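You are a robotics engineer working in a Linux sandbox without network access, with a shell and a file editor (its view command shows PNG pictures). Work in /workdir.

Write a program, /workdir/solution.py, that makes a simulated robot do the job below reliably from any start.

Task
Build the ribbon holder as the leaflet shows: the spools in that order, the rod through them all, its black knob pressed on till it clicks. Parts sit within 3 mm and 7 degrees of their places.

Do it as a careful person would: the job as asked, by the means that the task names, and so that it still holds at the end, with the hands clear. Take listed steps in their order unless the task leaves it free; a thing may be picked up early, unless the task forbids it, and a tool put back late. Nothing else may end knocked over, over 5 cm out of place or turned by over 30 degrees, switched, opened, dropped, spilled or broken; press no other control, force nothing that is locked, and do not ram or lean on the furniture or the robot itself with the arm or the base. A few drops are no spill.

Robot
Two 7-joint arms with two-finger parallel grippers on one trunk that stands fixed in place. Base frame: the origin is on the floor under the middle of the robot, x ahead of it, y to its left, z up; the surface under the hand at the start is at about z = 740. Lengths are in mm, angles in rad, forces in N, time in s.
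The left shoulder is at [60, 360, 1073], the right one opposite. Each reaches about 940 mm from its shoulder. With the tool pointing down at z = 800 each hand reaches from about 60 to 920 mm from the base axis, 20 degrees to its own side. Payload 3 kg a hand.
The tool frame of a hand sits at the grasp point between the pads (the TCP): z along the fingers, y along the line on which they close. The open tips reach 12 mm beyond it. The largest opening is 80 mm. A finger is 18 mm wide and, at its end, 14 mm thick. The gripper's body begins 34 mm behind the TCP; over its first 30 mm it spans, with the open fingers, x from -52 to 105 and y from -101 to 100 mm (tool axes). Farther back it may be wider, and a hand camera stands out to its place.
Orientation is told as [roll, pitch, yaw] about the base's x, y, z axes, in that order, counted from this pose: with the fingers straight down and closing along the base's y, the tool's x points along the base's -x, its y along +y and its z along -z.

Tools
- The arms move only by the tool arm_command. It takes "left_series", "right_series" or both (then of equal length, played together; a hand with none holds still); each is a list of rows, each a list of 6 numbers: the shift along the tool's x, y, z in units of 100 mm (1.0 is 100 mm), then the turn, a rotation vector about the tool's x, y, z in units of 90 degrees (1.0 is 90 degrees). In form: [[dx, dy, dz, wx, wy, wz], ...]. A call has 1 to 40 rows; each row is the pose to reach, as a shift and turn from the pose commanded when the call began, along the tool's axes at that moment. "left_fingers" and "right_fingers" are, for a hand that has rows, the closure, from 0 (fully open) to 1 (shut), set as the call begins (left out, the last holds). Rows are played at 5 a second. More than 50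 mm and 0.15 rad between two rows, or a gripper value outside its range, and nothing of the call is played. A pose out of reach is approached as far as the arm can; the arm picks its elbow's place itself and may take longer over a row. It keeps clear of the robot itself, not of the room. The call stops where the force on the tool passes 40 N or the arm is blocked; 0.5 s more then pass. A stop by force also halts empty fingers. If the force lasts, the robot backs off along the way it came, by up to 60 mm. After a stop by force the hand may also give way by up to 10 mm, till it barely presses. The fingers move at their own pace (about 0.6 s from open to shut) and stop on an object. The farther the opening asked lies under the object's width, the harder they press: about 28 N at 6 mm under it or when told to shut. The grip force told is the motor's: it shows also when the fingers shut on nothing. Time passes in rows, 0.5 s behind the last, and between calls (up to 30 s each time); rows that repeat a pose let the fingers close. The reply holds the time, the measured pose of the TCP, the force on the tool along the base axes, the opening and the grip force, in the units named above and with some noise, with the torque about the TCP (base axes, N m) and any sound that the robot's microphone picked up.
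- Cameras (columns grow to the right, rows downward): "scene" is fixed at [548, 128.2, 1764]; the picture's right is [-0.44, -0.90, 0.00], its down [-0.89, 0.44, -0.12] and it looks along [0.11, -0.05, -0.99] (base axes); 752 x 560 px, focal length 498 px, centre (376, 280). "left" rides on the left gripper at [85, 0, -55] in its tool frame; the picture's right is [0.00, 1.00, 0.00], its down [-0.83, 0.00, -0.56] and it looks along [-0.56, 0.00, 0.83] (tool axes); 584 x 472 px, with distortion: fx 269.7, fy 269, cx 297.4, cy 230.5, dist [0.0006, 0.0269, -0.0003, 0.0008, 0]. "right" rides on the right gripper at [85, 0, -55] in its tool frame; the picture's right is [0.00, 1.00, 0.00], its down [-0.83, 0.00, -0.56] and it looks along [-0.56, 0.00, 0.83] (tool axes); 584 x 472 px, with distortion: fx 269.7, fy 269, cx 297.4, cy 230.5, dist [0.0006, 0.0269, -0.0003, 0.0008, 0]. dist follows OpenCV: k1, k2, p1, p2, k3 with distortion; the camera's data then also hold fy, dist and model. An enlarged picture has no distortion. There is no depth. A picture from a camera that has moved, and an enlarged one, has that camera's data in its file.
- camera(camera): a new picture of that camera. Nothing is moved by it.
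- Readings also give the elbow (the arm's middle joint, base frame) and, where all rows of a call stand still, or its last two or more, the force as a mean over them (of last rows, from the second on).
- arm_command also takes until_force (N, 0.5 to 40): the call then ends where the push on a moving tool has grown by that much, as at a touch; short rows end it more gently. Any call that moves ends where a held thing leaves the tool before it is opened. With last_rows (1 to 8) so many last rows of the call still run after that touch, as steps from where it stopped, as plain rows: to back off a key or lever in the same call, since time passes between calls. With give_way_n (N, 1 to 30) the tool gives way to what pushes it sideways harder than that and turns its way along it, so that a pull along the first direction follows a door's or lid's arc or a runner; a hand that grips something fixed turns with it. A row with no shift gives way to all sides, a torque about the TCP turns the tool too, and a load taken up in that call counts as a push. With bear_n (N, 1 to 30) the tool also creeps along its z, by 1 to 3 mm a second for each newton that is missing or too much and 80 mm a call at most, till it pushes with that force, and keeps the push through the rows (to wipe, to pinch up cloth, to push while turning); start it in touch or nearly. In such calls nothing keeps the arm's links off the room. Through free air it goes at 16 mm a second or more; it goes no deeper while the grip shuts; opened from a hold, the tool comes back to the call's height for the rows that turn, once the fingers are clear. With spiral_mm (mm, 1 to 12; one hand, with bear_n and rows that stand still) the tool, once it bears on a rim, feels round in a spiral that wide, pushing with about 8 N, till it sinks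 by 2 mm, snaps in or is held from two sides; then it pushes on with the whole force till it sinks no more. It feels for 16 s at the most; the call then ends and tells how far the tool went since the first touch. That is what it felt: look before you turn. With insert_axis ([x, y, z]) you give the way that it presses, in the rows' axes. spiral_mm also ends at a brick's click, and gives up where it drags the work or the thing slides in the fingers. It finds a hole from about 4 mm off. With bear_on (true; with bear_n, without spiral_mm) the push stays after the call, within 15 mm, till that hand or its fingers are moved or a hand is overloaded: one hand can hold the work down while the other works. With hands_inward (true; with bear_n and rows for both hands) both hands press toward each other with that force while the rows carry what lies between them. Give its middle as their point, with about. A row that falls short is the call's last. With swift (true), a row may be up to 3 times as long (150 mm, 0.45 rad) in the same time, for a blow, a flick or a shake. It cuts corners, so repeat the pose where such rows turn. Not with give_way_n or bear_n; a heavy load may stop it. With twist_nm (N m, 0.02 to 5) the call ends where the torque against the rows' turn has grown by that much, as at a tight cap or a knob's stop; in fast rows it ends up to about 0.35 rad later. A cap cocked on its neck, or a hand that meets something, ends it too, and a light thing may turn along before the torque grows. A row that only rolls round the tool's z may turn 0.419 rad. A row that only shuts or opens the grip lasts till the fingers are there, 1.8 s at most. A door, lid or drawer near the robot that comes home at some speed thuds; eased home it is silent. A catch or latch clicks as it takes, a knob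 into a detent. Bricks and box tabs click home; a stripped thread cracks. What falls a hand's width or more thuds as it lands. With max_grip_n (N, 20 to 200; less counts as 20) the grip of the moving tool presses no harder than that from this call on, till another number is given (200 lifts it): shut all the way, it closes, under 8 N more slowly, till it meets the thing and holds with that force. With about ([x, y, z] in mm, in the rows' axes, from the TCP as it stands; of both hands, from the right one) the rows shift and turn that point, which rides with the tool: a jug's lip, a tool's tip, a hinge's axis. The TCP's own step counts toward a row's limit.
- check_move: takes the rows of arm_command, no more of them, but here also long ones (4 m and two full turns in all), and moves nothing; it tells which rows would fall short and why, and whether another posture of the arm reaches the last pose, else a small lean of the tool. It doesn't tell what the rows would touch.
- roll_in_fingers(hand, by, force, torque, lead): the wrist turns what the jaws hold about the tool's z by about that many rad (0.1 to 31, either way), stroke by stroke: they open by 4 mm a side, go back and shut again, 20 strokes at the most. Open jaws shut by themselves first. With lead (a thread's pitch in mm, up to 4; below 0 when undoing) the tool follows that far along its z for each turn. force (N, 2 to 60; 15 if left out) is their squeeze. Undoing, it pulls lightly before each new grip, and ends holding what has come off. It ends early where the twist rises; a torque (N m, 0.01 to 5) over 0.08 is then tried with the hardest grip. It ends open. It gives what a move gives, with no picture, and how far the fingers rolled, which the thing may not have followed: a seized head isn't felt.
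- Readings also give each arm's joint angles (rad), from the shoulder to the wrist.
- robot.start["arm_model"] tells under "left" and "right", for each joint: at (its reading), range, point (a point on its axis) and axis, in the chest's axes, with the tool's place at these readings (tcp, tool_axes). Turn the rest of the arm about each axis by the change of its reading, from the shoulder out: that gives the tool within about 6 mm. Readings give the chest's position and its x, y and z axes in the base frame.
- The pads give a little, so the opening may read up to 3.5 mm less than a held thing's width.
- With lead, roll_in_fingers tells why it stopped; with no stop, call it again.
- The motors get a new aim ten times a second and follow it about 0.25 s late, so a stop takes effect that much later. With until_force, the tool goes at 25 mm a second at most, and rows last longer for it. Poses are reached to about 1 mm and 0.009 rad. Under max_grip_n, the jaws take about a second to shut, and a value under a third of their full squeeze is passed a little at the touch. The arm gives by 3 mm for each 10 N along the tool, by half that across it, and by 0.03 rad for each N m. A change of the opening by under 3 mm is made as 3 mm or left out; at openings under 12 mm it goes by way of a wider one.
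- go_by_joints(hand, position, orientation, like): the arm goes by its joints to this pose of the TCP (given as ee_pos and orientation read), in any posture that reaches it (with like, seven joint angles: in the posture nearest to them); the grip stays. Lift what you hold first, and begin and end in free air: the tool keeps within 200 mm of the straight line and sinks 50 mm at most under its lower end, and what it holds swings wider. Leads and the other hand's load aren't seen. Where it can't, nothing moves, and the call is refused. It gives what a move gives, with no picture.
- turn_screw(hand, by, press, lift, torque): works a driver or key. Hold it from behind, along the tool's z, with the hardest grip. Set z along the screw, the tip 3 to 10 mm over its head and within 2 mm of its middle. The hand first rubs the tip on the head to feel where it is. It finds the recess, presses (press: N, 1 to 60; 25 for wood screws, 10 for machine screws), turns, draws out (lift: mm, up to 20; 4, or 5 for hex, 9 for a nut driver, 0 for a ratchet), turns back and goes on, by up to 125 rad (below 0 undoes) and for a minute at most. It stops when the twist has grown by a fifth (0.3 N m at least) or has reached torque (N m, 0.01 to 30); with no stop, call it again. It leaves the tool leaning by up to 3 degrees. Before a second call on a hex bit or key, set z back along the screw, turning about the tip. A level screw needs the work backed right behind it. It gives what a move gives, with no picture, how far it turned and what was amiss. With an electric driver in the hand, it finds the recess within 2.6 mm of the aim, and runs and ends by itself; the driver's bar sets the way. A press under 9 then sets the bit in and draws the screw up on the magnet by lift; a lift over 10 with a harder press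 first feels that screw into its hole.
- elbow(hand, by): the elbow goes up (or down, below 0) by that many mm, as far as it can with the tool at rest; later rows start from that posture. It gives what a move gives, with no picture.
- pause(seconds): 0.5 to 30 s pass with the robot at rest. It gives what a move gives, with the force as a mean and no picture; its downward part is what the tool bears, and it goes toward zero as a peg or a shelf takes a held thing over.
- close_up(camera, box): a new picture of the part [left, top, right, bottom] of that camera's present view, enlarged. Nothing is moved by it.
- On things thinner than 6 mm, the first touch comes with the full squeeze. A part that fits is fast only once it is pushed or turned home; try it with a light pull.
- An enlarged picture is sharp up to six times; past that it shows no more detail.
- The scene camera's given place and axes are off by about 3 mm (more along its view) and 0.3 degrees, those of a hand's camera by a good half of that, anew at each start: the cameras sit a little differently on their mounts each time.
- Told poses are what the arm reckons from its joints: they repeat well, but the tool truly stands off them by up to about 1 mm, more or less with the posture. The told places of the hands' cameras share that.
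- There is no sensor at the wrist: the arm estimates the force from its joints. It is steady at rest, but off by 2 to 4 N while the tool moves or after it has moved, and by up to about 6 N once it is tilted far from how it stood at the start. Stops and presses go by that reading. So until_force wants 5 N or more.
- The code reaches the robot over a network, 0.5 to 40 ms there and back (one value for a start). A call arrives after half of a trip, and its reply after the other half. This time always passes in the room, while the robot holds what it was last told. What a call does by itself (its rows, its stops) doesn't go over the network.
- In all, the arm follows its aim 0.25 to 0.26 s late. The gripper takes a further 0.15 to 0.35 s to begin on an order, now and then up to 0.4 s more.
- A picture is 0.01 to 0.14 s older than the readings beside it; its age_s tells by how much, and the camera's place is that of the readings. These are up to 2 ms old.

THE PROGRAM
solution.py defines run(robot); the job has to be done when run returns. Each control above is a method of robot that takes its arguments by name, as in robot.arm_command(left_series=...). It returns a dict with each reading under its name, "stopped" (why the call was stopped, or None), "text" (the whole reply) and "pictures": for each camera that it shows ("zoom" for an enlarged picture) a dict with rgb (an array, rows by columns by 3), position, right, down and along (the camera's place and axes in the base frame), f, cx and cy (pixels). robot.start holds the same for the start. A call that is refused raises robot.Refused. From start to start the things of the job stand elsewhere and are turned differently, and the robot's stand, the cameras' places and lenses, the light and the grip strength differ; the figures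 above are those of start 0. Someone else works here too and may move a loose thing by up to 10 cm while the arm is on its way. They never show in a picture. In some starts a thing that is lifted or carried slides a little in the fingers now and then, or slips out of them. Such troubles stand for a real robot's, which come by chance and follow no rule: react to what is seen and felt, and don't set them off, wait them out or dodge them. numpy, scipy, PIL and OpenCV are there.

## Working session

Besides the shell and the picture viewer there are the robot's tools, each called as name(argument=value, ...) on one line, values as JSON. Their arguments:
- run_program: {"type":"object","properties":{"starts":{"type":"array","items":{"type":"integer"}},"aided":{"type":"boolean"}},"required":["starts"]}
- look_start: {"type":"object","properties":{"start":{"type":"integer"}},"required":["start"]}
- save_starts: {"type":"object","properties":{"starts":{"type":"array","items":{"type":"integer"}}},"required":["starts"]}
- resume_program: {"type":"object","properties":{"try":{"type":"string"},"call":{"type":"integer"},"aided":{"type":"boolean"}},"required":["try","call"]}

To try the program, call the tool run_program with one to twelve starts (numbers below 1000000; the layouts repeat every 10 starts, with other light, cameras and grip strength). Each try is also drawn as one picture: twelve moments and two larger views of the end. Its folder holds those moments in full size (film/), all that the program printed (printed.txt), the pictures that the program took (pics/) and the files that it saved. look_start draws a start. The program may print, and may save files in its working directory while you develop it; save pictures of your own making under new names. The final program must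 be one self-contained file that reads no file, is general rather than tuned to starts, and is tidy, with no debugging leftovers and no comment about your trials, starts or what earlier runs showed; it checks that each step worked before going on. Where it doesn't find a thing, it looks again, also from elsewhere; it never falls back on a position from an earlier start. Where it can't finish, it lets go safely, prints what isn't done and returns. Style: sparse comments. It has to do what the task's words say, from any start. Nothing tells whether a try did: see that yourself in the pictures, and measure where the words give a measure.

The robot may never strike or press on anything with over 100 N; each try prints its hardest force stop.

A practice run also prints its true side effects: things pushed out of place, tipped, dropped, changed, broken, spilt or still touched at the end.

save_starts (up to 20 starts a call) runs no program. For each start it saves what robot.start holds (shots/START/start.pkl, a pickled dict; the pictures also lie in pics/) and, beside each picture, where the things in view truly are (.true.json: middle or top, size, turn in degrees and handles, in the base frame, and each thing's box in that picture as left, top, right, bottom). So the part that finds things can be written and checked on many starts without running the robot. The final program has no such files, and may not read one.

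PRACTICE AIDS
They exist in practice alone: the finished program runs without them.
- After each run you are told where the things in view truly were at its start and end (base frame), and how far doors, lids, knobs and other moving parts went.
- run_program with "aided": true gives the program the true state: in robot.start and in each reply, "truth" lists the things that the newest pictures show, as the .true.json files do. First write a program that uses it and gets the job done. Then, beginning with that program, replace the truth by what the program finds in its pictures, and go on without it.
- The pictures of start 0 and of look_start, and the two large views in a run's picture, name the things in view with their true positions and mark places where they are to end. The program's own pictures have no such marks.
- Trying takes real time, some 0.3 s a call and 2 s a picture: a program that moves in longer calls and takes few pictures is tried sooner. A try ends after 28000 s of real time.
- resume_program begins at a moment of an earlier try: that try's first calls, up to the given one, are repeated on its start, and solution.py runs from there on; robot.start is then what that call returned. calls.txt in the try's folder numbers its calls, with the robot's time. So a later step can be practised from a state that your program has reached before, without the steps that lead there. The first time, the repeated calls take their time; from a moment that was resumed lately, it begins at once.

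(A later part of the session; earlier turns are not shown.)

```bash
cd /workdir; wc -l dev/src/*.py; cat dev/src/45_site.py
```

```text
   276 dev/src/10_geometry.py
   206 dev/src/20_vision.py
   147 dev/src/25_search.py
   242 dev/src/30_arm.py
   288 dev/src/35_bench.py
   217 dev/src/40_plan.py
   148 dev/src/45_site.py
   316 dev/src/50_handle.py
   460 dev/src/60_job.py
  2300 total


# ---------------------------------------------------------------- room on the table

FOLLOWS = 0.75  # the share of the fingertips' turn that a part under them makes


def elbow_room(bench, heights):
    """For each cell: how far the flat, open surface reaches round it."""
    flat = cv2.dilate(heights, disc(2)) == cv2.erode(heights, disc(2))
    usable = (bench.ground == heights) & (heights < TABLE + 9) & bench.seen & morph(bench.top, cv2.MORPH_ERODE, 20)
    return CELL * ndimage.distance_transform_edt(flat & usable)


def inland(bench):
    """For each cell: how far it is from the table's edge."""
    return CELL * ndimage.distance_transform_edt(np.pad(bench.top, 1))[1:-1, 1:-1]


def best_site(bench):
    """A place for the base at which the right hand can work at the rod's end and the left at the knob's."""
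    left, right = bench.rig.arms
    poses = np.array([bench.base.T] + [shift(x, y, TABLE + 11) @ turn(Z, yaw) for x in range(600, 780, 10)
                                       for y in range(-300, 310, 10) for yaw in range(-120, -50, 10)])
    outline = footprint(bench.base)
    room = np.where(bench.ground == TABLE, elbow_room(bench, bench.ground), 0)[cells(apply(poses, outline))].min(-1)
    cost = np.maximum(20 - room, 0) / 10 + np.abs(wrap(heading(poses[:, :3, 0]) + 90)) / 30
    cost += np.maximum(150 - inland(bench)[cells(poses[:, :3, 3])], 0) / 30
    cost[0] -= 1
    poses, cost = poses[room > 7], cost[room > 7]
    if not len(poses):
        raise Trouble("there is no room for the base")
    for part in bench.parts[1:]:
        if part.T is not None:
            near = clearance(poses, bench.base, part)
            cost += np.where(near < 10, 4 if part in bench.panels + [bench.knob] else 12, np.clip(2 - near / 25, 0, 2))
    space = Space(raised(bench.ground, bench.things(bench.base, *bench.panels, *bench.spools, bench.rod, bench.knob)))
    for arm, T, width in ((left, shift(-108, 0, AXIS + 1) @ tool(180, 60), 22),
                          (left, shift(-130, 0, AXIS + 1) @ tool(180, 60), 22),
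                          (left, shift(-106, 0, AXIS + 7) @ tool(180, 45), 16),
                          (left, shift(58, 0, AXIS + 2) @ tool(180, 12), 50),
                          (right, shift(115, 0, AXIS + 3) @ tool(180, -24), 22),
                          (right, shift(220, 0, AXIS + 3) @ tool(180, -24), 22),
                          (right, shift(325, 0, AXIS + 3) @ tool(180, -24), 22)):
        rise, close = space.judge(poses @ T, width, width + RELEASE)
        cost += np.minimum(space.postures(arm, poses @ T)[0], 99) / 2 + close + 2 * rise
    return poses[cost.argmin()]


def clearance(poses, base, part):
    """How far a part lies from the base, with the base at each of these poses."""
    P = apply(inv(poses) @ part.T, footprint(part))
    return norm(np.maximum(np.abs(P[..., :2]) - base.shape.corners().max(0)[:2], 0)).min(-1)


def spots(bench, part, arms, site, as_it_lies=False):
    """Free places to set a part down, handy for these arms and clear of the base's site; each with its cost."""
    rests = RESTS[part.kind][:1 + (part is bench.knob)]
    if as_it_lies:
        either_way = [(turn(X, flip) @ rest, headings) for rest, headings in RESTS[part.kind] for flip in (0, 180)]
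        rests = [max(either_way, key=lambda rest: rest[0][2, :3] @ part.T[2, :3])]
    elif part is bench.knob and part.T[2, 2] < -0.9:
        # with its hole up it has to be laid over; from this slant it settles on its side
        rests = [(LYING @ turn(Y, -20), range(0, 360, 30))]
    heights = raised(bench.heights(part), [(bench.base.shape, site)])
    room = elbow_room(bench, heights)
    lane = np.abs(apply(inv(site), PLANE.reshape(-1, 3))[:, 1]).reshape(room.shape) < 70
    radius = np.sort(np.ptp(part.shape.corners(), axis=0))[1] / 2
    reach = reach_of(arms)
    cost = (np.maximum(radius + 60 - room, 0) / 15 + np.maximum(reach - 640, 0) / 40 + 3 * lane
            + norm(PLANE[..., :2] - part.T[:2, 3]) / 400 + np.maximum(170 - inland(bench), 0) / 30)
    cost[(room < radius + 14) | (reach > 800)] = np.inf
    for _ in range(7):
        at = np.unravel_index(cost.argmin(), cost.shape)
        if np.isinf(cost[at]):
            return
        for k, (rest, headings) in enumerate(rests):
            for yaw in range(0, headings[-1] + 1, 30):
                T = shift(*PLANE[at]) @ turn(Z, yaw) @ rest @ shift(*-part.shape.middle())
                T[2, 3] += heights[at] - part.corners(T)[:, 2].min()
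                if room[cells(apply(T, footprint(part)))].min() > 8:
                    yield cost[at] + 4 * k, T
        cost[norm(PLANE[..., :2] - PLANE[at][:2]) < 55] = np.inf


def awkwardness(bench, part, poses, space):
    """For each pose of a part: how far the arms are from getting their fingers round it."""
    best = np.full(len(poses), np.inf)
    for hold in HOLDS[part.kind][:5:2]:
        tools = (np.array(spins(part.kind, part.T))[::3, None] @ hold.frame @ SWEEP[1::14]).reshape(-1, 4, 4)
        found = inv(part.T) @ tools[(-tools[:, 2, 2] > STEEPEST) & (np.abs(tools[:, 2, 1]) < 0.55)]
        for k, T in enumerate(poses if len(found) else []):
            tools = T @ found
            rise = space.judge(tools, hold.width, hold.opening)[0]
            tools[:, 2, 3] += rise
            stretch = np.min([arm.stretch(tools) + np.maximum(8 - space.headroom(arm, tools), 0)
                              for arm in bench.rig.arms], 0)
            best[k] = min(best[k], np.min(stretch / 3 + 12 * (1 - hold.bearing(inv(T) @ tools)) + rise / 5))
    return best


def fingertip_poses(part, arm, space):
    """Poses with the shut fingertips on top of a part, and their costs."""
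    middle = part.middle()
    away = unit((middle - arm.shoulder) * (X + Y))
    size = np.sort(np.ptp(part.shape.corners(), axis=0))[1] / 2
    attitudes = [tool(heading(away) + 180 + yaw, tilt) for tilt in (20, 30, 40, 48) for yaw in (-25, 0, 25)]
    poses = np.array([shift(*(middle - away * size * back)[:2], TABLE) @ attitude @ shift(-9, 0, -12)
                      for back in (0, 0.3, 0.6) for attitude in attitudes])
    poses[:, 2, 3] += 1.8 - space.above(poses, finger_points(0, 0))[0]
    cost = space.postures(arm, poses)[0] + 5 * space.judge(poses, 0, 0)[0] + 4 * distrust(part, poses)
    aloft = Space(part.relief()).above(poses, finger_points(0, 0))[0] > 4
    return poses, np.where(aloft, np.inf, cost + np.repeat([0, 1, 3], len(attitudes)))


def slides(bench, part):
    """The best stroke that draws a part to a better place: the arm, its path, and where the part will lie."""
    heights, under, middle = bench.heights(part), underside(part.shape, part.T), part.middle()
    space, eroded = Space(heights), ndimage.grey_erosion(heights, 2)
    inside = morph(bench.top, cv2.MORPH_ERODE, 16)

    def stroke(way, yaw, t):
        return shift(*middle + t * way) @ turn(Z, t * yaw) @ shift(*-middle)

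    def free(way, yaw):
        swept = cells(np.array([apply(stroke(way, FOLLOWS * yaw, t), under) for t in np.linspace(0.1, 1, 10)]))
        return inside[swept].all() and all(np.all(level[swept] <= np.maximum(under[:, 2] + 3, level[cells(under)]))
                                           for level in (heights, space.wide))

    strokes = [(turn(Z, a)[:3, 0] * length, yaw) for length in (25, 50, 80, 120) for a in np.arange(0, 360, 22.5)
               for yaw in (0, -30, 30)]
    strokes = [(way, yaw) for way, yaw in strokes if free(way, yaw)]
    results = [stroke(way, FOLLOWS * yaw, 1) @ part.T for way, yaw in strokes]
    results = np.array([rested(part.shape, T, eroded) if part.shape.boxes else T for T in results])
    costs = awkwardness(bench, part, results, space) + [norm(way) / 60 + abs(yaw) / 40 for way, yaw in strokes]
    best = (np.inf, None)
    for arm in bench.rig.arms:
        starts, first = fingertip_poses(part, arm, Space(bench.heights()))
        for k in np.argsort(costs)[:25]:
            ends = stroke(*strokes[k], 1) @ starts
            total = costs[k] + (first + space.postures(arm, ends)[0]) / 6 + space.judge(ends, 0, 0)[0]
            total[space.headroom(arm, stroke(*strokes[k], 0.5) @ starts) < 0] = np.inf
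            if total.min() < best[0]:
                path = [stroke(*strokes[k], t) @ starts[total.argmin()] for t in (0, 0.5, 1)]
                best = total.min(), (arm, path, results[k])
    if best[1] is None:
        raise Trouble(f"the {part.name} can be neither taken nor drawn nearer")
    return best[1]
```

```bash
cd /workdir; cat dev/src/50_handle.py
```

```text
# ---------------------------------------------------------------- handling

HOVER = 70.0
FAIR = 7.0  # the cost of a grip over which a better place is sought for the part


class Handler:
    """Finds, takes, carries and sets down parts."""

    def __init__(self, rig, bench):
        self.rig, self.bench = rig, bench
        self.site = None

    def outline(self, grip):
        """Points on a hand and on what it holds."""
        points = [BODY, finger_points(0, 80)]
        if grip:
            points.append(apply(inv(grip.grasp), footprint(grip.part)))
        return np.vstack(points)

    def route(self, arm, T, onward=()):
        """A way to T from which the arm can also go on by one of the onward ways."""
        for way in routes(arm, arm.T, T, Space(self.bench.heights()), self.outline(arm.load)):
            if onward and arm.reaches(way + onward[0]):
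                return way
            if arm.reaches(way) and (not onward or any(arm.reaches(way + rest) for rest in onward[1:])):
                return way
        return None

    def go(self, arm, T, opening=None, onward=()):
        way = self.route(arm, T, onward) or self.route(arm, T)
        try:
            if way:
                return arm.move(*way, opening=opening)
        except OutOfReach as why:
            print(why)
        cost, joints = arm.postures(T[None])
        with suppress(OutOfReach):
            arm.move(shift(z=max(0, TABLE + 240 - arm.T[2, 3])) @ arm.T)
        if arm.T[2, 3] < TABLE + 150:
            raise Trouble(f"the {arm.side} arm has no room to change its posture")
        arm.swing(shift(z=max(0, TABLE + 240 - T[2, 3])) @ T, joints[0] if np.isfinite(cost[0]) else arm.joints)
        arm.move(T, opening=opening)

    def park(self, *arms):
        for arm in arms:
            if gap(arm.T, arm.home)[0] > 20:
                self.go(arm, arm.home)
                with suppress(Trouble):
                    arm.raise_elbow()

    def peer(self, arm, point, distance=230.0):
        """Points a hand's camera at a place from above; gives the picture."""
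        poses = np.array([shift(*point) @ tool(yaw, tilt) @ MOUNT @ shift(z=-distance) @ inv(MOUNT)
                          for yaw in range(-90, 91, 30) for tilt in (-10, 5, 20, 34)])
        space = Space(self.bench.heights())
        cost = (space.postures(arm, poses)[0] + 9 * space.judge(shift(z=-30) @ poses, 0, 80)[0]
                + np.abs(tilt_of(poses) - 25) / 30 + gap_angles(arm.T, poses) / 90)
        if not cost.min() < 60:
            raise Trouble(f"the {arm.side} hand cannot look there")
        self.park(self.rig.other(arm))
        self.go(arm, poses[cost.argmin()])
        return self.rig.view(arm)

    def nearer(self, point):
        return min(self.rig.arms, key=lambda arm: norm(arm.shoulder - point))

    def search(self, part):
        """Looks for a part from above with the arms aside, then with the hands' cameras all over the table."""
        bench = self.bench

        def found(view, arm=None):
            return bench.find(part, view, arm) or bench.find(part, view, arm, 0.7, False)

        places = [] if part.last_place() is None else [(*part.last_place()[:2], TABLE)]
        self.park(*self.rig.arms)
        if found(self.rig.view()):
            return
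        for point in places + [(x, y, TABLE) for x in (660, 860) for y in (0, -260, 260, -520, 480)]:
            arm = self.nearer(point)
            with suppress(Trouble):
                view = self.peer(arm, point, 280)
                bench.widen(view)
                if found(view, arm):
                    return
        raise Trouble(f"the {part.name} is nowhere to be seen")

    def look(self, arm, part, view=None):
        """Measures a loose part with a hand's camera; false if it had to be sought from elsewhere."""
        bench = self.bench
        view = view or self.rig.view(arm)
        bench.refine(view, part)
        for _ in range(2):
            T, share = bench.examine(part, bench.close_up(arm, part.surroundings(8)) if part is bench.knob else view)
            if share > 0.75 or not bench.find(part, view, arm, max(share + 0.03, 0.55)):
                break
        if share > 0.55:
            part.T = part.inspected = T
        else:
            self.search(part)
        return share > 0.55

    def options(self, part, task, T=None):
        heights = raised(self.bench.heights(part, *task.before), [(p.shape, U) for p, U in task.before.items()])
        return transfers(part, part.T if T is None else T, task, Space(heights))

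    def least_cost(self, part, task, T=None):
        return min((grip.cost for grip in self.options(part, task, T)), default=np.inf)

    def carries(self, grip, task):
        """The ways from above a part, down to it, and with it to its goal."""
        pick, space = grip.source @ grip.grasp, Space(self.bench.heights(grip.part))
        stations = [way @ grip.goal @ grip.grasp for way in task.ways]
        return [[pick] + way + stations for way in routes(
            grip.arm, shift(z=HOVER) @ pick, shift(z=40) @ stations[0], space, self.outline(grip))[:3]]

    def choose(self, grips, task):
        """The best grip for which the arm needs no change of posture."""
        tried = []
        for grip in grips:
            pick = grip.source @ grip.grasp
            ends = np.array([pick, grip.goal @ grip.grasp])
            if len(tried) > 7 or grip.cost > grips[0].cost + 8:
                break
            if not any(arm is grip.arm and max(gap(a, b)[1] for a, b in zip(ends, old)) < 20 for arm, old in tried):
                tried.append((grip.arm, ends))
                self.park(self.rig.other(grip.arm))
                if self.route(grip.arm, shift(z=HOVER) @ pick, self.carries(grip, task)):
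                    return grip
        return grips[0]

    def pick(self, part, task):
        """Takes a part from where it lies; gives the arm that holds it."""
        self.park(*[arm for arm in self.rig.arms if arm.wound()])
        arm, grip, seen = None, None, False
        for _ in range(5):
            grips = self.options(part, task)
            if not grips:
                raise NoGrip(f"there is no way to take the {part.name}")
            handy = [g for g in grips if g.arm is arm and gap(arm.T, g.source @ g.grasp)[1] < 15]
            if seen and handy and handy[0].cost < max(grips[0].cost, grip.cost) + 3:
                grip = handy[0]
                break
            grip = self.choose(grips, task)
            arm = grip.arm
            self.park(self.rig.other(arm))
            self.go(arm, shift(z=HOVER) @ grip.source @ grip.grasp, grip.hold.opening, self.carries(grip, task))
            seen = self.look(arm, part)
        else:
            raise Trouble(f"the {part.name} is never where it is expected")
        T = grip.source @ grip.grasp
        part.misses.append(T)
        arm.move(shift(z=HOVER - 25) @ T, opening=grip.hold.opening)
        arm.feel(T, 10)
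        grip.grasp = inv(grip.source) @ arm.T
        if gap(arm.T, T)[0] > 6 or grip.hold.bearing(grip.grasp) < 0.2:
            raise Trouble(f"the fingers met something above the {part.name}")
        arm.grip(0)
        if not (-1.9 if part is self.bench.knob else -4.5) < arm.opening - grip.hold.width < 2.9:
            arm.grip(grip.hold.opening)
            raise Trouble(f"the fingers did not close on the {part.name}")
        part.misses.pop()
        grip.grasp = shift(*-grip.hold.frame[:3, 1] * (inv(grip.hold.frame) @ grip.grasp)[1, 3]) @ grip.grasp
        arm.load = grip
        self.withdraw(arm)
        return arm

    def withdraw(self, arm):
        arm.move(shift(z=20) @ arm.T, pace=10)

    def feel_grip(self, arm):
        grip = arm.load
        if arm.opening < grip.hold.width - 6:
            grip.part.T, grip.part.dropped_at, arm.load = None, arm.T, None
            raise Trouble(f"the {grip.part.name} slipped out of the fingers")

    def see_grip(self, arm, view):
        """Measures how the held part sits in the fingers; a large change has to show clearly."""
        self.feel_grip(arm)
        grip, others, found = arm.load, self.bench.things(), []
        shape, dark = grip.part.shape, grip.part is self.bench.knob
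        spread = (0.6, 4, 0.3, 1.5, 0.5, 0.5) if dark else (0.6, 4, 4, 5, 0.5, 0.5)
        shifts = [shift(*way * MOUNT[:3, 1]) for way in (7, -7)] if dark else [shift(z=8), shift(x=8), shift(x=-8)]
        turns = [turn(Y, way * degrees) for degrees in (13, 30, 50, 70) for way in (1, -1)]
        for k, nudge in enumerate([shift()] + shifts + turns):
            T, share = fit(alone(shape), arm.T @ nudge @ inv(grip.grasp), view, spread, others, 5.5,
                           (arm.T @ MOUNT)[:3, :3])
            found.append((crispness(view, shape, T, others) + 0.3 * share - (k > 0) * (0.04 + k / 120), T, share))
            if dark:
                enough = k == len(shifts) and max(f[2] for f in found) > 0.6
            else:
                enough = share > (0.75 if max(gap(arm.T @ inv(grip.grasp), T)) < 3 else 0.93)
            if enough:
                break
        _, T, share = max(found, key=lambda f: f[0])
        if share < 0.4:
            raise Trouble(f"the {grip.part.name} cannot be made out in the fingers")
        grip.grasp = inv(T) @ arm.T

    def let_go(self, arm):
        grip = arm.load
        grip.part.T = arm.T @ inv(grip.grasp)
        arm.grip(grip.hold.width + RELEASE)
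        arm.load = None

    def set_down(self, arm):
        """Sets the held part down at its grip's goal, and looks where it came to lie."""
        grip = arm.load
        self.go(arm, shift(z=30) @ grip.goal @ grip.grasp)
        self.see_grip(arm, self.rig.view(arm))
        T, space = grip.goal @ grip.grasp, Space(self.bench.heights())
        if gap(arm.T, T)[1] < 10 or space.headroom(arm, T[None]) > 0 and space.above(T, BODY)[0] > 2:
            arm.move(shift(z=12) @ T)
        else:
            T = shift(z=-36) @ arm.T
        arm.feel(shift(z=-4) @ T, 7, 3)
        self.feel_grip(arm)
        self.let_go(arm)
        arm.move(shift(z=HOVER) @ arm.T)
        self.look(arm, grip.part)

    def put_away(self, arm):
        """Sets the held part down at the nearest free place that suits the grip."""
        grip, space = arm.load, Space(self.bench.heights())
        places = [(3, grip.source), *spots(self.bench, grip.part, [arm], self.site)]
        cost, goals = map(np.array, zip(*[(c / 2, U) for c, T in places for U in likenesses(grip.part.kind, T)]))
        tools = goals @ grip.grasp
        cost += (space.postures(arm, tools)[0] + 3 * space.judge(tools, grip.hold.width, grip.hold.width + RELEASE)[0]
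                 + 40 * (-tools[:, 2, 2] < STEEPEST) + gap_angles(arm.T, tools) / 90
                 + norm(tools[:, :3, 3] - arm.T[:3, 3]) / 200)
        best = [k for k in np.argsort(cost)[:8] if cost[k] < cost.min() + 10] or [0]
        grip.goal = goals[next((k for k in best if self.route(arm, shift(z=30) @ tools[k])), best[0])]
        self.set_down(arm)

    def dump(self, arm):
        """Lowers the held part where it is till it touches, and lets go."""
        if arm.load:
            arm.feel(shift(z=TABLE - arm.T[2, 3]) @ arm.T, 7)
            self.let_go(arm)
            arm.move(shift(z=HOVER) @ arm.T)

    def drag(self, part):
        """Draws a part that the fingers cannot get round to a better place, once it has been seen from near."""
        arm, path, result = slides(self.bench, part)
        self.park(self.rig.other(arm))
        self.go(arm, shift(z=HOVER) @ path[0], 60, [path])
        if part.T is part.inspected:
            part.misses.append(path[0])
            arm.grip(0)
            arm.move(shift(z=25) @ path[0], pace=15)
            arm.touch(path[0], -Z, 9)
            if gap(arm.T, path[0])[0] < 7:
                arm.bear(arm.steps([T @ inv(path[0]) @ arm.T for T in path[1:]], 5), -Z, 10)
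                part.T = result
            arm.move(shift(z=HOVER) @ arm.T)
            arm.grip(60)
        self.look(arm, part)

    def stages(self, part, task=None, limit=np.inf):
        """Free places for a loose part, from which it can be taken for its task at under this cost; the best first."""
        found = []
        for cost, T in spots(self.bench, part, task.arms if task else self.rig.arms, self.site):
            onward = self.least_cost(part, task, T) if task else 0
            if onward < limit:
                found.append((cost + onward, T))
        return sorted(found, key=lambda stage: stage[0])[:30]

    def restage(self, part, stages):
        """Moves a loose part to one of these places; false if no grip takes it there."""
        best = (np.inf, None)
        for cost, T in stages:
            if cost < best[0] - 1:
                step = Task(self.rig.arms, [T])
                best = min(best, (cost + self.least_cost(part, step), step), key=lambda b: b[0])
        if best[1]:
            self.set_down(self.pick(part, best[1]))
        return best[1] is not None

    def bring_out(self, part, arms):
        """Moves a part into the open as it lies: in the fingers if they get round it, else under their tips."""
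        places = sorted(spots(self.bench, part, arms, self.site, True), key=lambda stage: stage[0])
        if not self.restage(part, [(cost, T) for cost, T in places if gap(T, part.T)[0] > 40]):
            self.drag(part)

    def shove_aside(self, part, task=None):
        """Gets a part out of the way, if possible to a place that suits its task."""
        if task and self.restage(part, self.stages(part, task)):
            return
        if not self.restage(part, self.stages(part)):
            self.bring_out(part, self.rig.arms)

    def make_ready(self, part, task):
        """Brings a part to a better place if it lies badly for its task."""
        for _ in range(8):
            with suppress(NoGrip):
                if self.bench.on_top_of(part):
                    self.shove_aside(self.bench.on_top_of(part)[0])
                    continue
                cost = self.least_cost(part, task)
                stages = self.stages(part, task, cost - 3) if cost > FAIR else []
                if not self.restage(part, stages):
                    if np.isfinite(cost) or not stages:
                        return
                    self.bring_out(part, task.arms)

    def fetch(self, part, task):
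        """Takes a part for a task; gives the arm that holds it."""
        if part.T is None:
            self.search(part)
        for _ in range(2):
            self.make_ready(part, task)
            with suppress(NoGrip):
                return self.pick(part, task)
        raise Trouble(f"the {part.name} cannot be taken")
```

```bash
cd /workdir; cat dev/src/60_job.py
```

```text
# ---------------------------------------------------------------- the job

TRIES = 12  # for each step


class Builder(Handler):
    """The leaflet's steps."""

    def __init__(self, rig, bench):
        super().__init__(rig, bench)
        self.gathered, self.knob_fast = [], False

    def prepare(self):
        rig, bench = self.rig, self.bench
        rig.scene_white = white_of(rig.lenses["scene"]["rgb"])
        for arm in rig.arms:
            arm.white = white_of(rig.lenses[arm.side]["rgb"])
            mount, share = true_mount(rig.lenses[arm.side], arm.white, arm.opening)
            arm.mount = mount if share > 0.5 else MOUNT
            arm.move(arm.home, pace=45)
        view = rig.view()
        rig.scene_white = view.white = white_of(view.rgb)
        bench.map_table(view)
        if not bench.find(bench.base, view):
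            self.search(bench.base)
        from_above = bench.base.T
        arm = self.nearer(from_above[:3, 3])
        self.look(arm, bench.base, self.peer(arm, from_above[:3, 3]))
        error = (bench.base.T - from_above)[:3, 3] * (X + Y)
        if norm(error) < 15:
            rig.scene_T = view.T = shift(*error) @ view.T
        self.park(arm)
        bench.map_table(view)
        for group in (bench.boards, [bench.rail, *bench.panels, *bench.spools, bench.rod, bench.knob]):
            # what shows clearly comes first, as it may hide some of the rest
            for part in [part for part in group if not bench.find(part, view, least=0.75)]:
                if not bench.find(part, view):
                    attempt(self.search, part)
            bench.map_boards()
        bench.map_cradles()

    def clear_site(self):
        bench = self.bench
        for part in bench.loose():
            if part.T is not None and clearance(self.site[None], bench.base, part)[0] < 10:
                task = self.task(part, self.site) if part in bench.panels + [bench.knob] else None
                with suppress(NoGrip):
                    self.shove_aside(part, task)

    def lay_base(self):
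        bench = self.bench
        self.site = best_site(bench)
        if gap(self.site, bench.base.T)[0] > 1e-3:
            for _ in range(6):
                self.clear_site()
            self.set_down(self.fetch(bench.base, Task(self.rig.arms, [self.site])))
        if gap(self.site, bench.base.T)[0] > 8:
            raise Trouble("the base did not come to lie at its place")
        bench.base.built = True

    def reach(self, part):
        return 0 if part.T is None else reach_of(self.rig.arms)[cells(part.T[:3, 3])]

    def gather(self):
        """Brings far parts nearer while the arms can still reach over the holder."""
        self.clear_lane()
        before = {}
        for part, _ in self.steps()[1:]:
            task = self.task(part, self.bench.base.T)
            task.goals = [T for T in task.goals if all(gap(T, U)[0] > 1 for U in before.values())]
            task.before = dict(before)
            if before and self.reach(part) > 740 and self.gathered.count(part) < 2:
                self.gathered.append(part)
                self.make_ready(part, task)
            grips = self.options(part, task) if len(task.goals) > 1 and part.T is not None else []
            before[part] = grips[0].goal if grips else task.goals[0]

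    def task(self, part, base):
        bench, rig, along = self.bench, self.rig, base[:3, 0]
        if part in bench.panels:
            taken = [p.place[0, 3] for p in bench.panels if p.built]
            return Task(rig.arms, [base @ shift(x, 0, 45) @ LYING for x in (-SLOT, SLOT) if x not in taken],
                        tilts=(-48, 42), strictness=0.2)
        goals = [base @ part.place]
        if part is bench.rod:
            return Task([rig.right], goals, [along * d for d in (205, 110, 17)], (-24, -20), 2)
        if part is bench.knob:
            return Task([rig.left], goals, [along * d for d in (-25, 0)], (40, 62), 0.25)
        if part is bench.rail:
            return Task(rig.arms, goals, tilts=(22, 32), strictness=0.15)
        return Task(rig.arms, goals, tilts=(0, 20))

    def see_base(self, view, held=(), panels=False, end_on=False):
        """Measures the holder by its base, or by base and panels together; false if too little of it shows.

        Seen end on, it is measured only across its length. A large change has to show clearly.
        """
        bench, found = self.bench, []
        firm = [p for p in bench.panels if p.built and panels]
        pieces = alone(bench.base.shape) + [(p.shape, p.place) for p in firm]
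        prior = shift(*bench.base.T[:2, 3], TABLE + 11) @ turn(Z, heading(bench.base.T[:3, 0]))
        spread = (1, 5, 1.5, 0.1, 0.1, 0.05) if end_on else (5, 5, 1.5, 0.1, 0.1, 3)
        nudges = [shift(), shift(y=9), shift(y=-9)]
        if not end_on:
            nudges += [turn(Z, 6), turn(Z, -6)] + [shift(x) for x in (-11, 11, -22, 22, -33, 33)]
        for k, T in enumerate(prior @ nudge for nudge in nudges):
            others = bench.things(bench.base, *bench.mounted()) + list(held)
            others += [(p.shape, T @ p.place) for p in bench.mounted() if p not in firm]
            if k == 0 and len(edges_of(view, pieces, T, 1.0, others)[0]) < 70:
                return False
            T, share = fit(pieces, T, view, spread, others, 5.5, prior[:3, :3])
            found.append((share + crispness(view, bench.base.shape, T, others) - 0.1 * (k > 0), T, share))
            if share > (0.82 if max(gap(T, prior)) < 6 else 0.93):
                break
        _, T, share = max(found, key=lambda f: f[0])
        if share < (0.62 if max(gap(T, prior)) < 16 else 0.76):
            raise Trouble("the base is not where it was")
        bench.set_base(T)
        return True

    def sight(self, arm, points=None):
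        """Measures the held part and the holder in one picture; false if the one hides the other."""
        bench, view, part = self.bench, self.rig.view(arm, points), arm.load.part
        self.see_grip(arm, view)
        held = [(part.shape, arm.T @ inv(arm.load.grasp))]
        return self.see_base(view, held, part not in bench.spools, part is bench.rod or view.eye[2] < TABLE + 56)

    def take(self, part):
        """Fetches a part for its place; gives the arm, and the tool's pose with the part that far from its place."""
        bench = self.bench
        arm = self.fetch(part, self.task(part, bench.base.T))
        place = inv(bench.base.T) @ arm.load.goal
        if part in bench.panels:
            part.place = shift(SLOT * np.sign(place[0, 3]), 0, 45) @ LYING
        return arm, lambda x=0.0, y=0.0, z=0.0: bench.base.T @ shift(x, y, z) @ place @ arm.load.grasp

    def lower(self, part, depth, clear):
        """Lowers a part by `depth` into its seat; from `clear` above that it passes over all else."""
        if not self.bench.mounted():
            self.gather()
        arm, aim = self.take(part)
        self.go(arm, aim(z=clear), onward=[[aim()]])
        for _ in range(3):
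            if not self.sight(arm):
                with suppress(OutOfReach):
                    arm.move(aim(y=45, z=clear))
                self.sight(arm)
            arm.move(aim(z=clear))
            if arm.touch(aim(z=depth + 8), -Z, 0, 10) < 3 and self.seat(arm, aim, depth):
                break
            arm.move(shift(z=aim(z=clear)[2, 3] - arm.T[2, 3]) @ arm.T, pace=10)
        else:
            raise Trouble(f"the {part.name} does not go into its seat")
        self.let_go(arm)
        arm.move(shift(z=60) @ arm.T)
        self.confirm(part, arm)

    def seat(self, arm, aim, depth):
        """Pushes the held part home from just above its seat; tells whether it went in."""
        snug = arm.load.part not in self.bench.spools
        if snug:
            self.sight(arm)
        arm.settle(aim(z=depth + 3))
        arm.feel(aim(z=-7 if snug else -5), 20 if snug else 13, 2.5)
        self.feel_grip(arm)
        if arm.T[2, 3] - aim()[2, 3] > 1.5:
            arm.worm(-Z, 20 if snug else 10, 2)
        if snug:
            self.see_grip(arm, self.rig.view(arm))
        return arm.T[2, 3] - aim()[2, 3] < 2

    def seated(self, part, view):
        """Whether a picture shows a part in its place."""
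        prior = self.bench.base.T @ part.place
        T, share = fit(alone(part.shape), prior, view, (3, 3, 3, 4, 4, 4), self.bench.things(part), 5.5)
        error, ray = (T - prior)[:3, 3], unit(prior[:3, 3] - view.eye)
        turned = gap(T, prior)[1] if part.shape.boxes else angle(T[:3, 2], prior[:3, 2])
        return norm(error - 0.6 * (error @ ray) * ray) < 2.8 and turned < 6 and share > 0.45

    def confirm(self, part, arm):
        """Checks a part that was just put in, from where the hand is and else from above."""
        part.T = self.bench.base.T @ part.place
        for look in (self.rig.view, lambda arm: self.peer(arm, part.middle())):
            view = look(arm)
            if attempt(self.see_base, view) and self.seated(part, view):
                part.built, part.T = True, self.bench.base.T @ part.place
                return
        raise Trouble(f"the {part.name} does not sit in its place")

    def backstop(self, back=0.0, up=0.0):
        """The left tool's pose with a fingertip on each side of the hole that the rod comes out of."""
        return self.bench.base.T @ shift(-SLOT - 6.5 - back, 0, AXIS + 5 + up) @ tool(180, 45) @ shift(-9, 0, -12)

    def brace(self):
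        """Measures the holder from above and backs it with the left hand, as a light push would slide it."""
        left = self.rig.left
        self.go(left, self.backstop(20, 70), 16, [[self.backstop(20), self.backstop()]])
        self.see_base(self.rig.view(left), panels=True)
        left.move(self.backstop(20, 70), self.backstop(12), pace=20)
        left.move(self.backstop(), pace=4)

    def clear_lane(self):
        """Moves aside what the hands would brush as they work along the holder's axis."""
        bench, base = self.bench, self.bench.base.T
        tools = np.array([base @ shift(x, 0, AXIS + 1) @ tool(180, -24) for x in range(115, 330, 12)]
                         + [self.backstop(back, -5) for back in (0, 12, 24)])
        for part in (bench.knob, bench.rail):
            if part.T is not None and Space(part.relief()).judge(tools, 0, 36)[0].any():
                self.shove_aside(part, self.task(part, base))

    def thread_rod(self):
        bench = self.bench
        self.clear_lane()
        arm, aim = self.take(bench.rod)
        self.go(arm, aim(215, 0, 25), onward=[[aim(205), aim(15)]])
        for _ in range(3):
            self.brace()
            self.sight(arm)
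            arm.move(aim(210), pace=15)
            for _ in range(2):
                self.sight(arm, apply(bench.base.T, [(SLOT, -50, -10), (SLOT, 50, 90)]))
                arm.settle(aim(200))
            if self.feed_rod(arm, aim):
                return self.push_rod_home()
            arm.move(aim(215), pace=15)
            self.rig.left.move(self.backstop(20), pace=10)
        raise Trouble("the rod does not go through")

    def feed_rod(self, arm, aim):
        """Pushes the rod in; where its tip catches, swings it a little about the first hole and pushes again."""
        hole, out = self.bench.base.T @ shift(SLOT, 0, AXIS), 192
        for up, aside in ((0, 0), (-1, 0), (-2, 0), (1, 0), (-0.5, 1), (-0.5, -1), (-3, 0), (2, 0)):
            swing = hole @ turn(Y, 1.2 * up) @ turn(Z, 1.2 * aside) @ inv(hole)
            arm.settle(swing @ aim(out + 8))
            arm.feel(swing @ aim(15, 0, 0.7), 7)
            self.feel_grip(arm)
            out = (arm.T - aim())[:3, 3] @ hole[:3, 0]
            if not 17.5 < out < 170:
                break
            arm.move(swing @ aim(out + 8), pace=8)
            self.rig.left.settle(self.backstop())
        return out <= 17.5

    def push_rod_home(self):
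        bench, (left, right) = self.bench, self.rig.arms
        self.let_go(right)
        right.move(self.behind_rod(32))
        right.grip(0)
        short = right.touch(self.behind_rod(0), -bench.base.T[:3, 0], 7, 7, 3)
        right.move(self.behind_rod(short + 15), shift(z=70) @ self.behind_rod(short + 15))
        left.move(self.backstop(22), self.backstop(22, 70), pace=15)
        bench.rod.T = bench.base.T @ shift(max(short, 0)) @ bench.rod.place
        if short > 2.5:
            raise Trouble("the rod does not go home")
        bench.rod.built = True
        self.see_base(self.rig.view(left), panels=True)

    def behind_rod(self, distance):
        """The right tool's pose with its shut fingertips that far behind the seated rod's head."""
        return self.bench.base.T @ shift(107.5 + distance, 0, AXIS) @ tool(180, -24) @ shift(9, 0, -12)

    def behind_knob(self, distance, up=0.0):
        """The left tool's pose with its shut fingertips that far behind the seated knob."""
        return self.backstop(23 + distance, up - 5)

    def gauge_knob(self, arm, aim):
        """Sets the knob on the rod's tip from above, as the camera cannot tell how deep it sits in the fingers."""
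        arm.move(aim(-4, 0, 28))
        lower = arm.touch(aim(-4, 0, 15), -Z, 8, 5, 1.5)
        self.feel_grip(arm)
        if not -6 < lower < 10:
            raise Trouble("the knob does not meet the rod's tip")
        ray = unit(arm.T[:3, 3] - (arm.T @ MOUNT)[:3, 3])
        arm.load.grasp = inv(shift(*-lower * ray / min(ray[2], -0.5)) @ arm.T @ inv(arm.load.grasp)) @ arm.T
        arm.move(aim(-4, 0, 20), aim(-20, 0, 20), aim(-20), pace=15)

    def check_room(self, aim):
        """Makes sure that the hand has room to press the knob home as it sits in the fingers."""
        bench = self.bench
        front = apply(inv(bench.base.T) @ aim(), finger_points(22, 22))[:, 0].max()
        holder = Space(raised(bench.ground, [(panel.shape, panel.T) for panel in bench.panels]))
        if tilt_of(aim()) > 72 or front > -SLOT - 4 or holder.above(aim(-2), BODY)[0] < 0:
            raise Trouble("the knob has moved in the fingers")

    def back_rod(self):
        self.go(self.rig.right, self.behind_rod(25), 0)
        self.rig.right.feel(self.behind_rod(-2), 6, 3)

    def squeeze_knob(self, *forces):
        """Presses knob and rod together with both hands, harder and harder until it clicks."""
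        for force in forces:
            if not self.rig.clicked:
                self.rig.squeeze(force)
        self.rig.squeeze(2)
        self.knob_fast = self.rig.clicked

    def press_knob(self):
        knob = self.bench.knob
        arm, aim = self.take(knob)
        self.go(arm, aim(-25, 0, 30), onward=[[aim(-22), aim()]])
        self.sight(arm)
        self.back_rod()
        self.sight(arm)
        self.check_room(aim)
        self.gauge_knob(arm, aim)
        self.check_room(aim)
        arm.settle(aim(-17))
        self.rig.clicked = False
        arm.feel(aim(6), 10, 2)
        along = self.bench.base.T[:3, 0]
        if (aim() - arm.T)[:3, 3] @ along > 5:
            arm.worm(along, 12)
        self.squeeze_knob(22, 25)
        if not self.knob_fast:
            raise Trouble("the knob did not click")
        self.leave_knob(arm)
        self.rig.right.move(self.behind_rod(15), shift(z=60) @ self.behind_rod(15))

    def leave_knob(self, arm):
        knob = self.bench.knob
        self.let_go(arm)
        knob.built, knob.T = True, self.bench.base.T @ knob.place
        arm.move(shift(z=50) @ arm.T)

    def push_knob_home(self):
        """Presses a knob that sticks part way on the rod between the fingertips of both hands."""
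        bench, (left, right) = self.bench, self.rig.arms
        self.go(left, self.behind_knob(30, 70), 60, [[self.behind_knob(30), self.behind_knob(0)]])
        self.see_base(self.rig.view(left), panels=True)
        self.back_rod()
        left.move(self.behind_knob(30, 70), self.behind_knob(22), opening=0, pace=15)
        self.rig.clicked = False
        left.touch(self.behind_knob(12), bench.base.T[:3, 0], 21, 8, 3)
        self.squeeze_knob(22, 30)
        proud = (right.T - self.behind_rod(0) - left.T + self.behind_knob(0))[:3, 3] @ bench.base.T[:3, 0]
        left.move(self.behind_knob(22), self.behind_knob(22, 60), pace=15)
        right.move(self.behind_rod(15), shift(z=60) @ self.behind_rod(15))
        if proud < -3.5 and not self.knob_fast:
            bench.knob.built, bench.knob.T, bench.knob.dropped_at = False, None, left.T
            raise Trouble("the knob has come off the rod")
        if proud > 0.8 and not self.knob_fast:
            raise Trouble("the knob did not click")
        self.knob_fast = True

    def withdraw(self, arm):
        """Lifts the held part; a rod or a knob that is engaged is first drawn off along the holder."""
        bench, part, along = self.bench, arm.load.part, self.bench.base.T[:3, 0]
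        x, y, z = (inv(bench.base.T) @ arm.T @ inv(arm.load.grasp))[:3, 3]
        if np.hypot(y, z - AXIS) < 12:
            if part is bench.rod and 90 < x < 305:
                arm.move(shift(*along * (305 - x)) @ arm.T, pace=10)
            if part is bench.knob and bench.rod.built and -122 < x < -90:
                if self.holder_follows(arm, -12 * along):
                    self.leave_knob(arm)
                    raise Trouble("the knob sticks part way on the rod")
                arm.move(shift(*-14 * along) @ arm.T, pace=10)
        super().withdraw(arm)

    def holder_follows(self, arm, tug):
        """Tugs, and tells from the spools' colours before and after whether they came along."""
        bench, before = self.bench, self.rig.view(arm)
        arm.move(shift(*tug) @ arm.T, pace=3)
        after = self.rig.view(arm)
        P = apply(bench.base.T, np.linspace((-70, 0, AXIS + 24), (70, 0, AXIS + 24), 70))
        panels = [(panel.shape, panel.T) for panel in bench.panels]
        P = P[None, before.sees(P, panels) & after.sees(P, panels)]
        stayed, came = (np.abs(after.sample(P + way) - before.sample(P)).sum() for way in (0, tug))
        if came < stayed:
            bench.set_base(shift(*tug) @ bench.base.T)
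        return came < stayed

    def audit(self):
        """With the arms aside: finds the boards, the holder and what lies loose anew."""
        bench = self.bench
        self.park(*self.rig.arms)
        whole = self.rig.view()
        for board in bench.boards:
            T, share = (None, 0) if board.T is None else bench.measure(board, whole, board.T)
            if share > 0.6:
                board.T = T
            else:
                bench.find(board, whole)
        bench.map_boards()
        if bench.base.T is None or not attempt(self.see_base, bench.close_up(None, bench.base.surroundings(40))):
            self.search(bench.base)
            bench.set_base(bench.base.T)
            attempt(self.see_base, bench.close_up(None, bench.base.surroundings(40)))
        if bench.base.built and not bench.mounted():
            bench.base.built = gap(self.site, bench.base.T)[0] < 15
        for part in sorted(bench.loose(), key=lambda p: p.T is not None):
            if part.T is None or bench.measure(part, whole, part.T, 5.5)[1] < 0.6:
                attempt(self.search, part)
        close = bench.close_up(None, bench.base.surroundings(40))
        for part in bench.mounted() if not bench.rod.built else []:
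            T = part.T
            gone = not self.seated(part, close) and bench.find(part, whole, least=0.7)
            if gone and norm((part.T - T)[:2, 3]) > 20:
                part.built = False
            else:
                part.T = T

    def free(self, arm):
        """Sets down what a hand holds, and lifts the hand clear."""
        if arm.load:
            arm.grip(0)
            if attempt(self.feel_grip, arm):
                arm.load.part.misses.append(arm.load.source @ arm.load.grasp)
                self.withdraw(arm)
                self.put_away(arm)
        if gap(arm.T, arm.home)[0] > 20 and arm.T[2, 3] < TABLE + 130:
            arm.move(shift(z=TABLE + 130 - arm.T[2, 3]) @ arm.T, pace=15)

    def clear_hands(self):
        for arm in self.rig.arms:
            if not any(attempt(self.free, arm) for _ in range(3)):
                attempt(self.dump, arm)
        for arm in [arm for arm in self.rig.arms if not attempt(self.park, arm)]:
            attempt(self.park, arm)

    def steps(self):
        bench = self.bench
        panels = sorted(bench.panels, key=self.reach, reverse=True)
        return ([(bench.base, self.lay_base)]
                + [(panel, lambda p=panel: self.lower(p, 12, 40)) for panel in panels]
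                + [(spool, lambda p=spool: self.lower(p, 9, 62)) for spool in bench.spools]
                + [(bench.rod, self.thread_rod), (bench.knob, self.press_knob),
                   (bench.rail, lambda: self.lower(bench.rail, 12, 35))])

    def next_step(self):
        """The first part that is not in place, and the step that puts it there."""
        if self.bench.knob.built and not self.knob_fast:
            return self.bench.knob, self.push_knob_home
        return next(((part, step) for part, step in self.steps() if not part.built), None)

    def assemble(self):
        """Does the steps in order; after a failure it frees the hands, looks at everything anew and goes on."""
        tries, most = TRIES, 0
        while tries > 0 and self.next_step():
            part, step = self.next_step()
            if not attempt(step):
                self.clear_hands()
                attempt(self.audit)
                tries -= 1 if part.T is not None else TRIES / 3
            elif len(self.bench.mounted()) >= most:
                tries, most = TRIES, len(self.bench.mounted()) + 1

    def build(self):
        bench = self.bench
        if any(attempt(self.prepare) for _ in range(3)):
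            self.assemble()
        self.clear_hands()
        undone = [p.name for p in bench.parts if not (self.knob_fast if p is bench.knob else p.built)]
        print("Not in place: " + ", ".join(undone) if undone else "The ribbon holder is built.")


def run(robot):
    rig = Rig(robot)
    Builder(rig, Bench(rig)).build()
```

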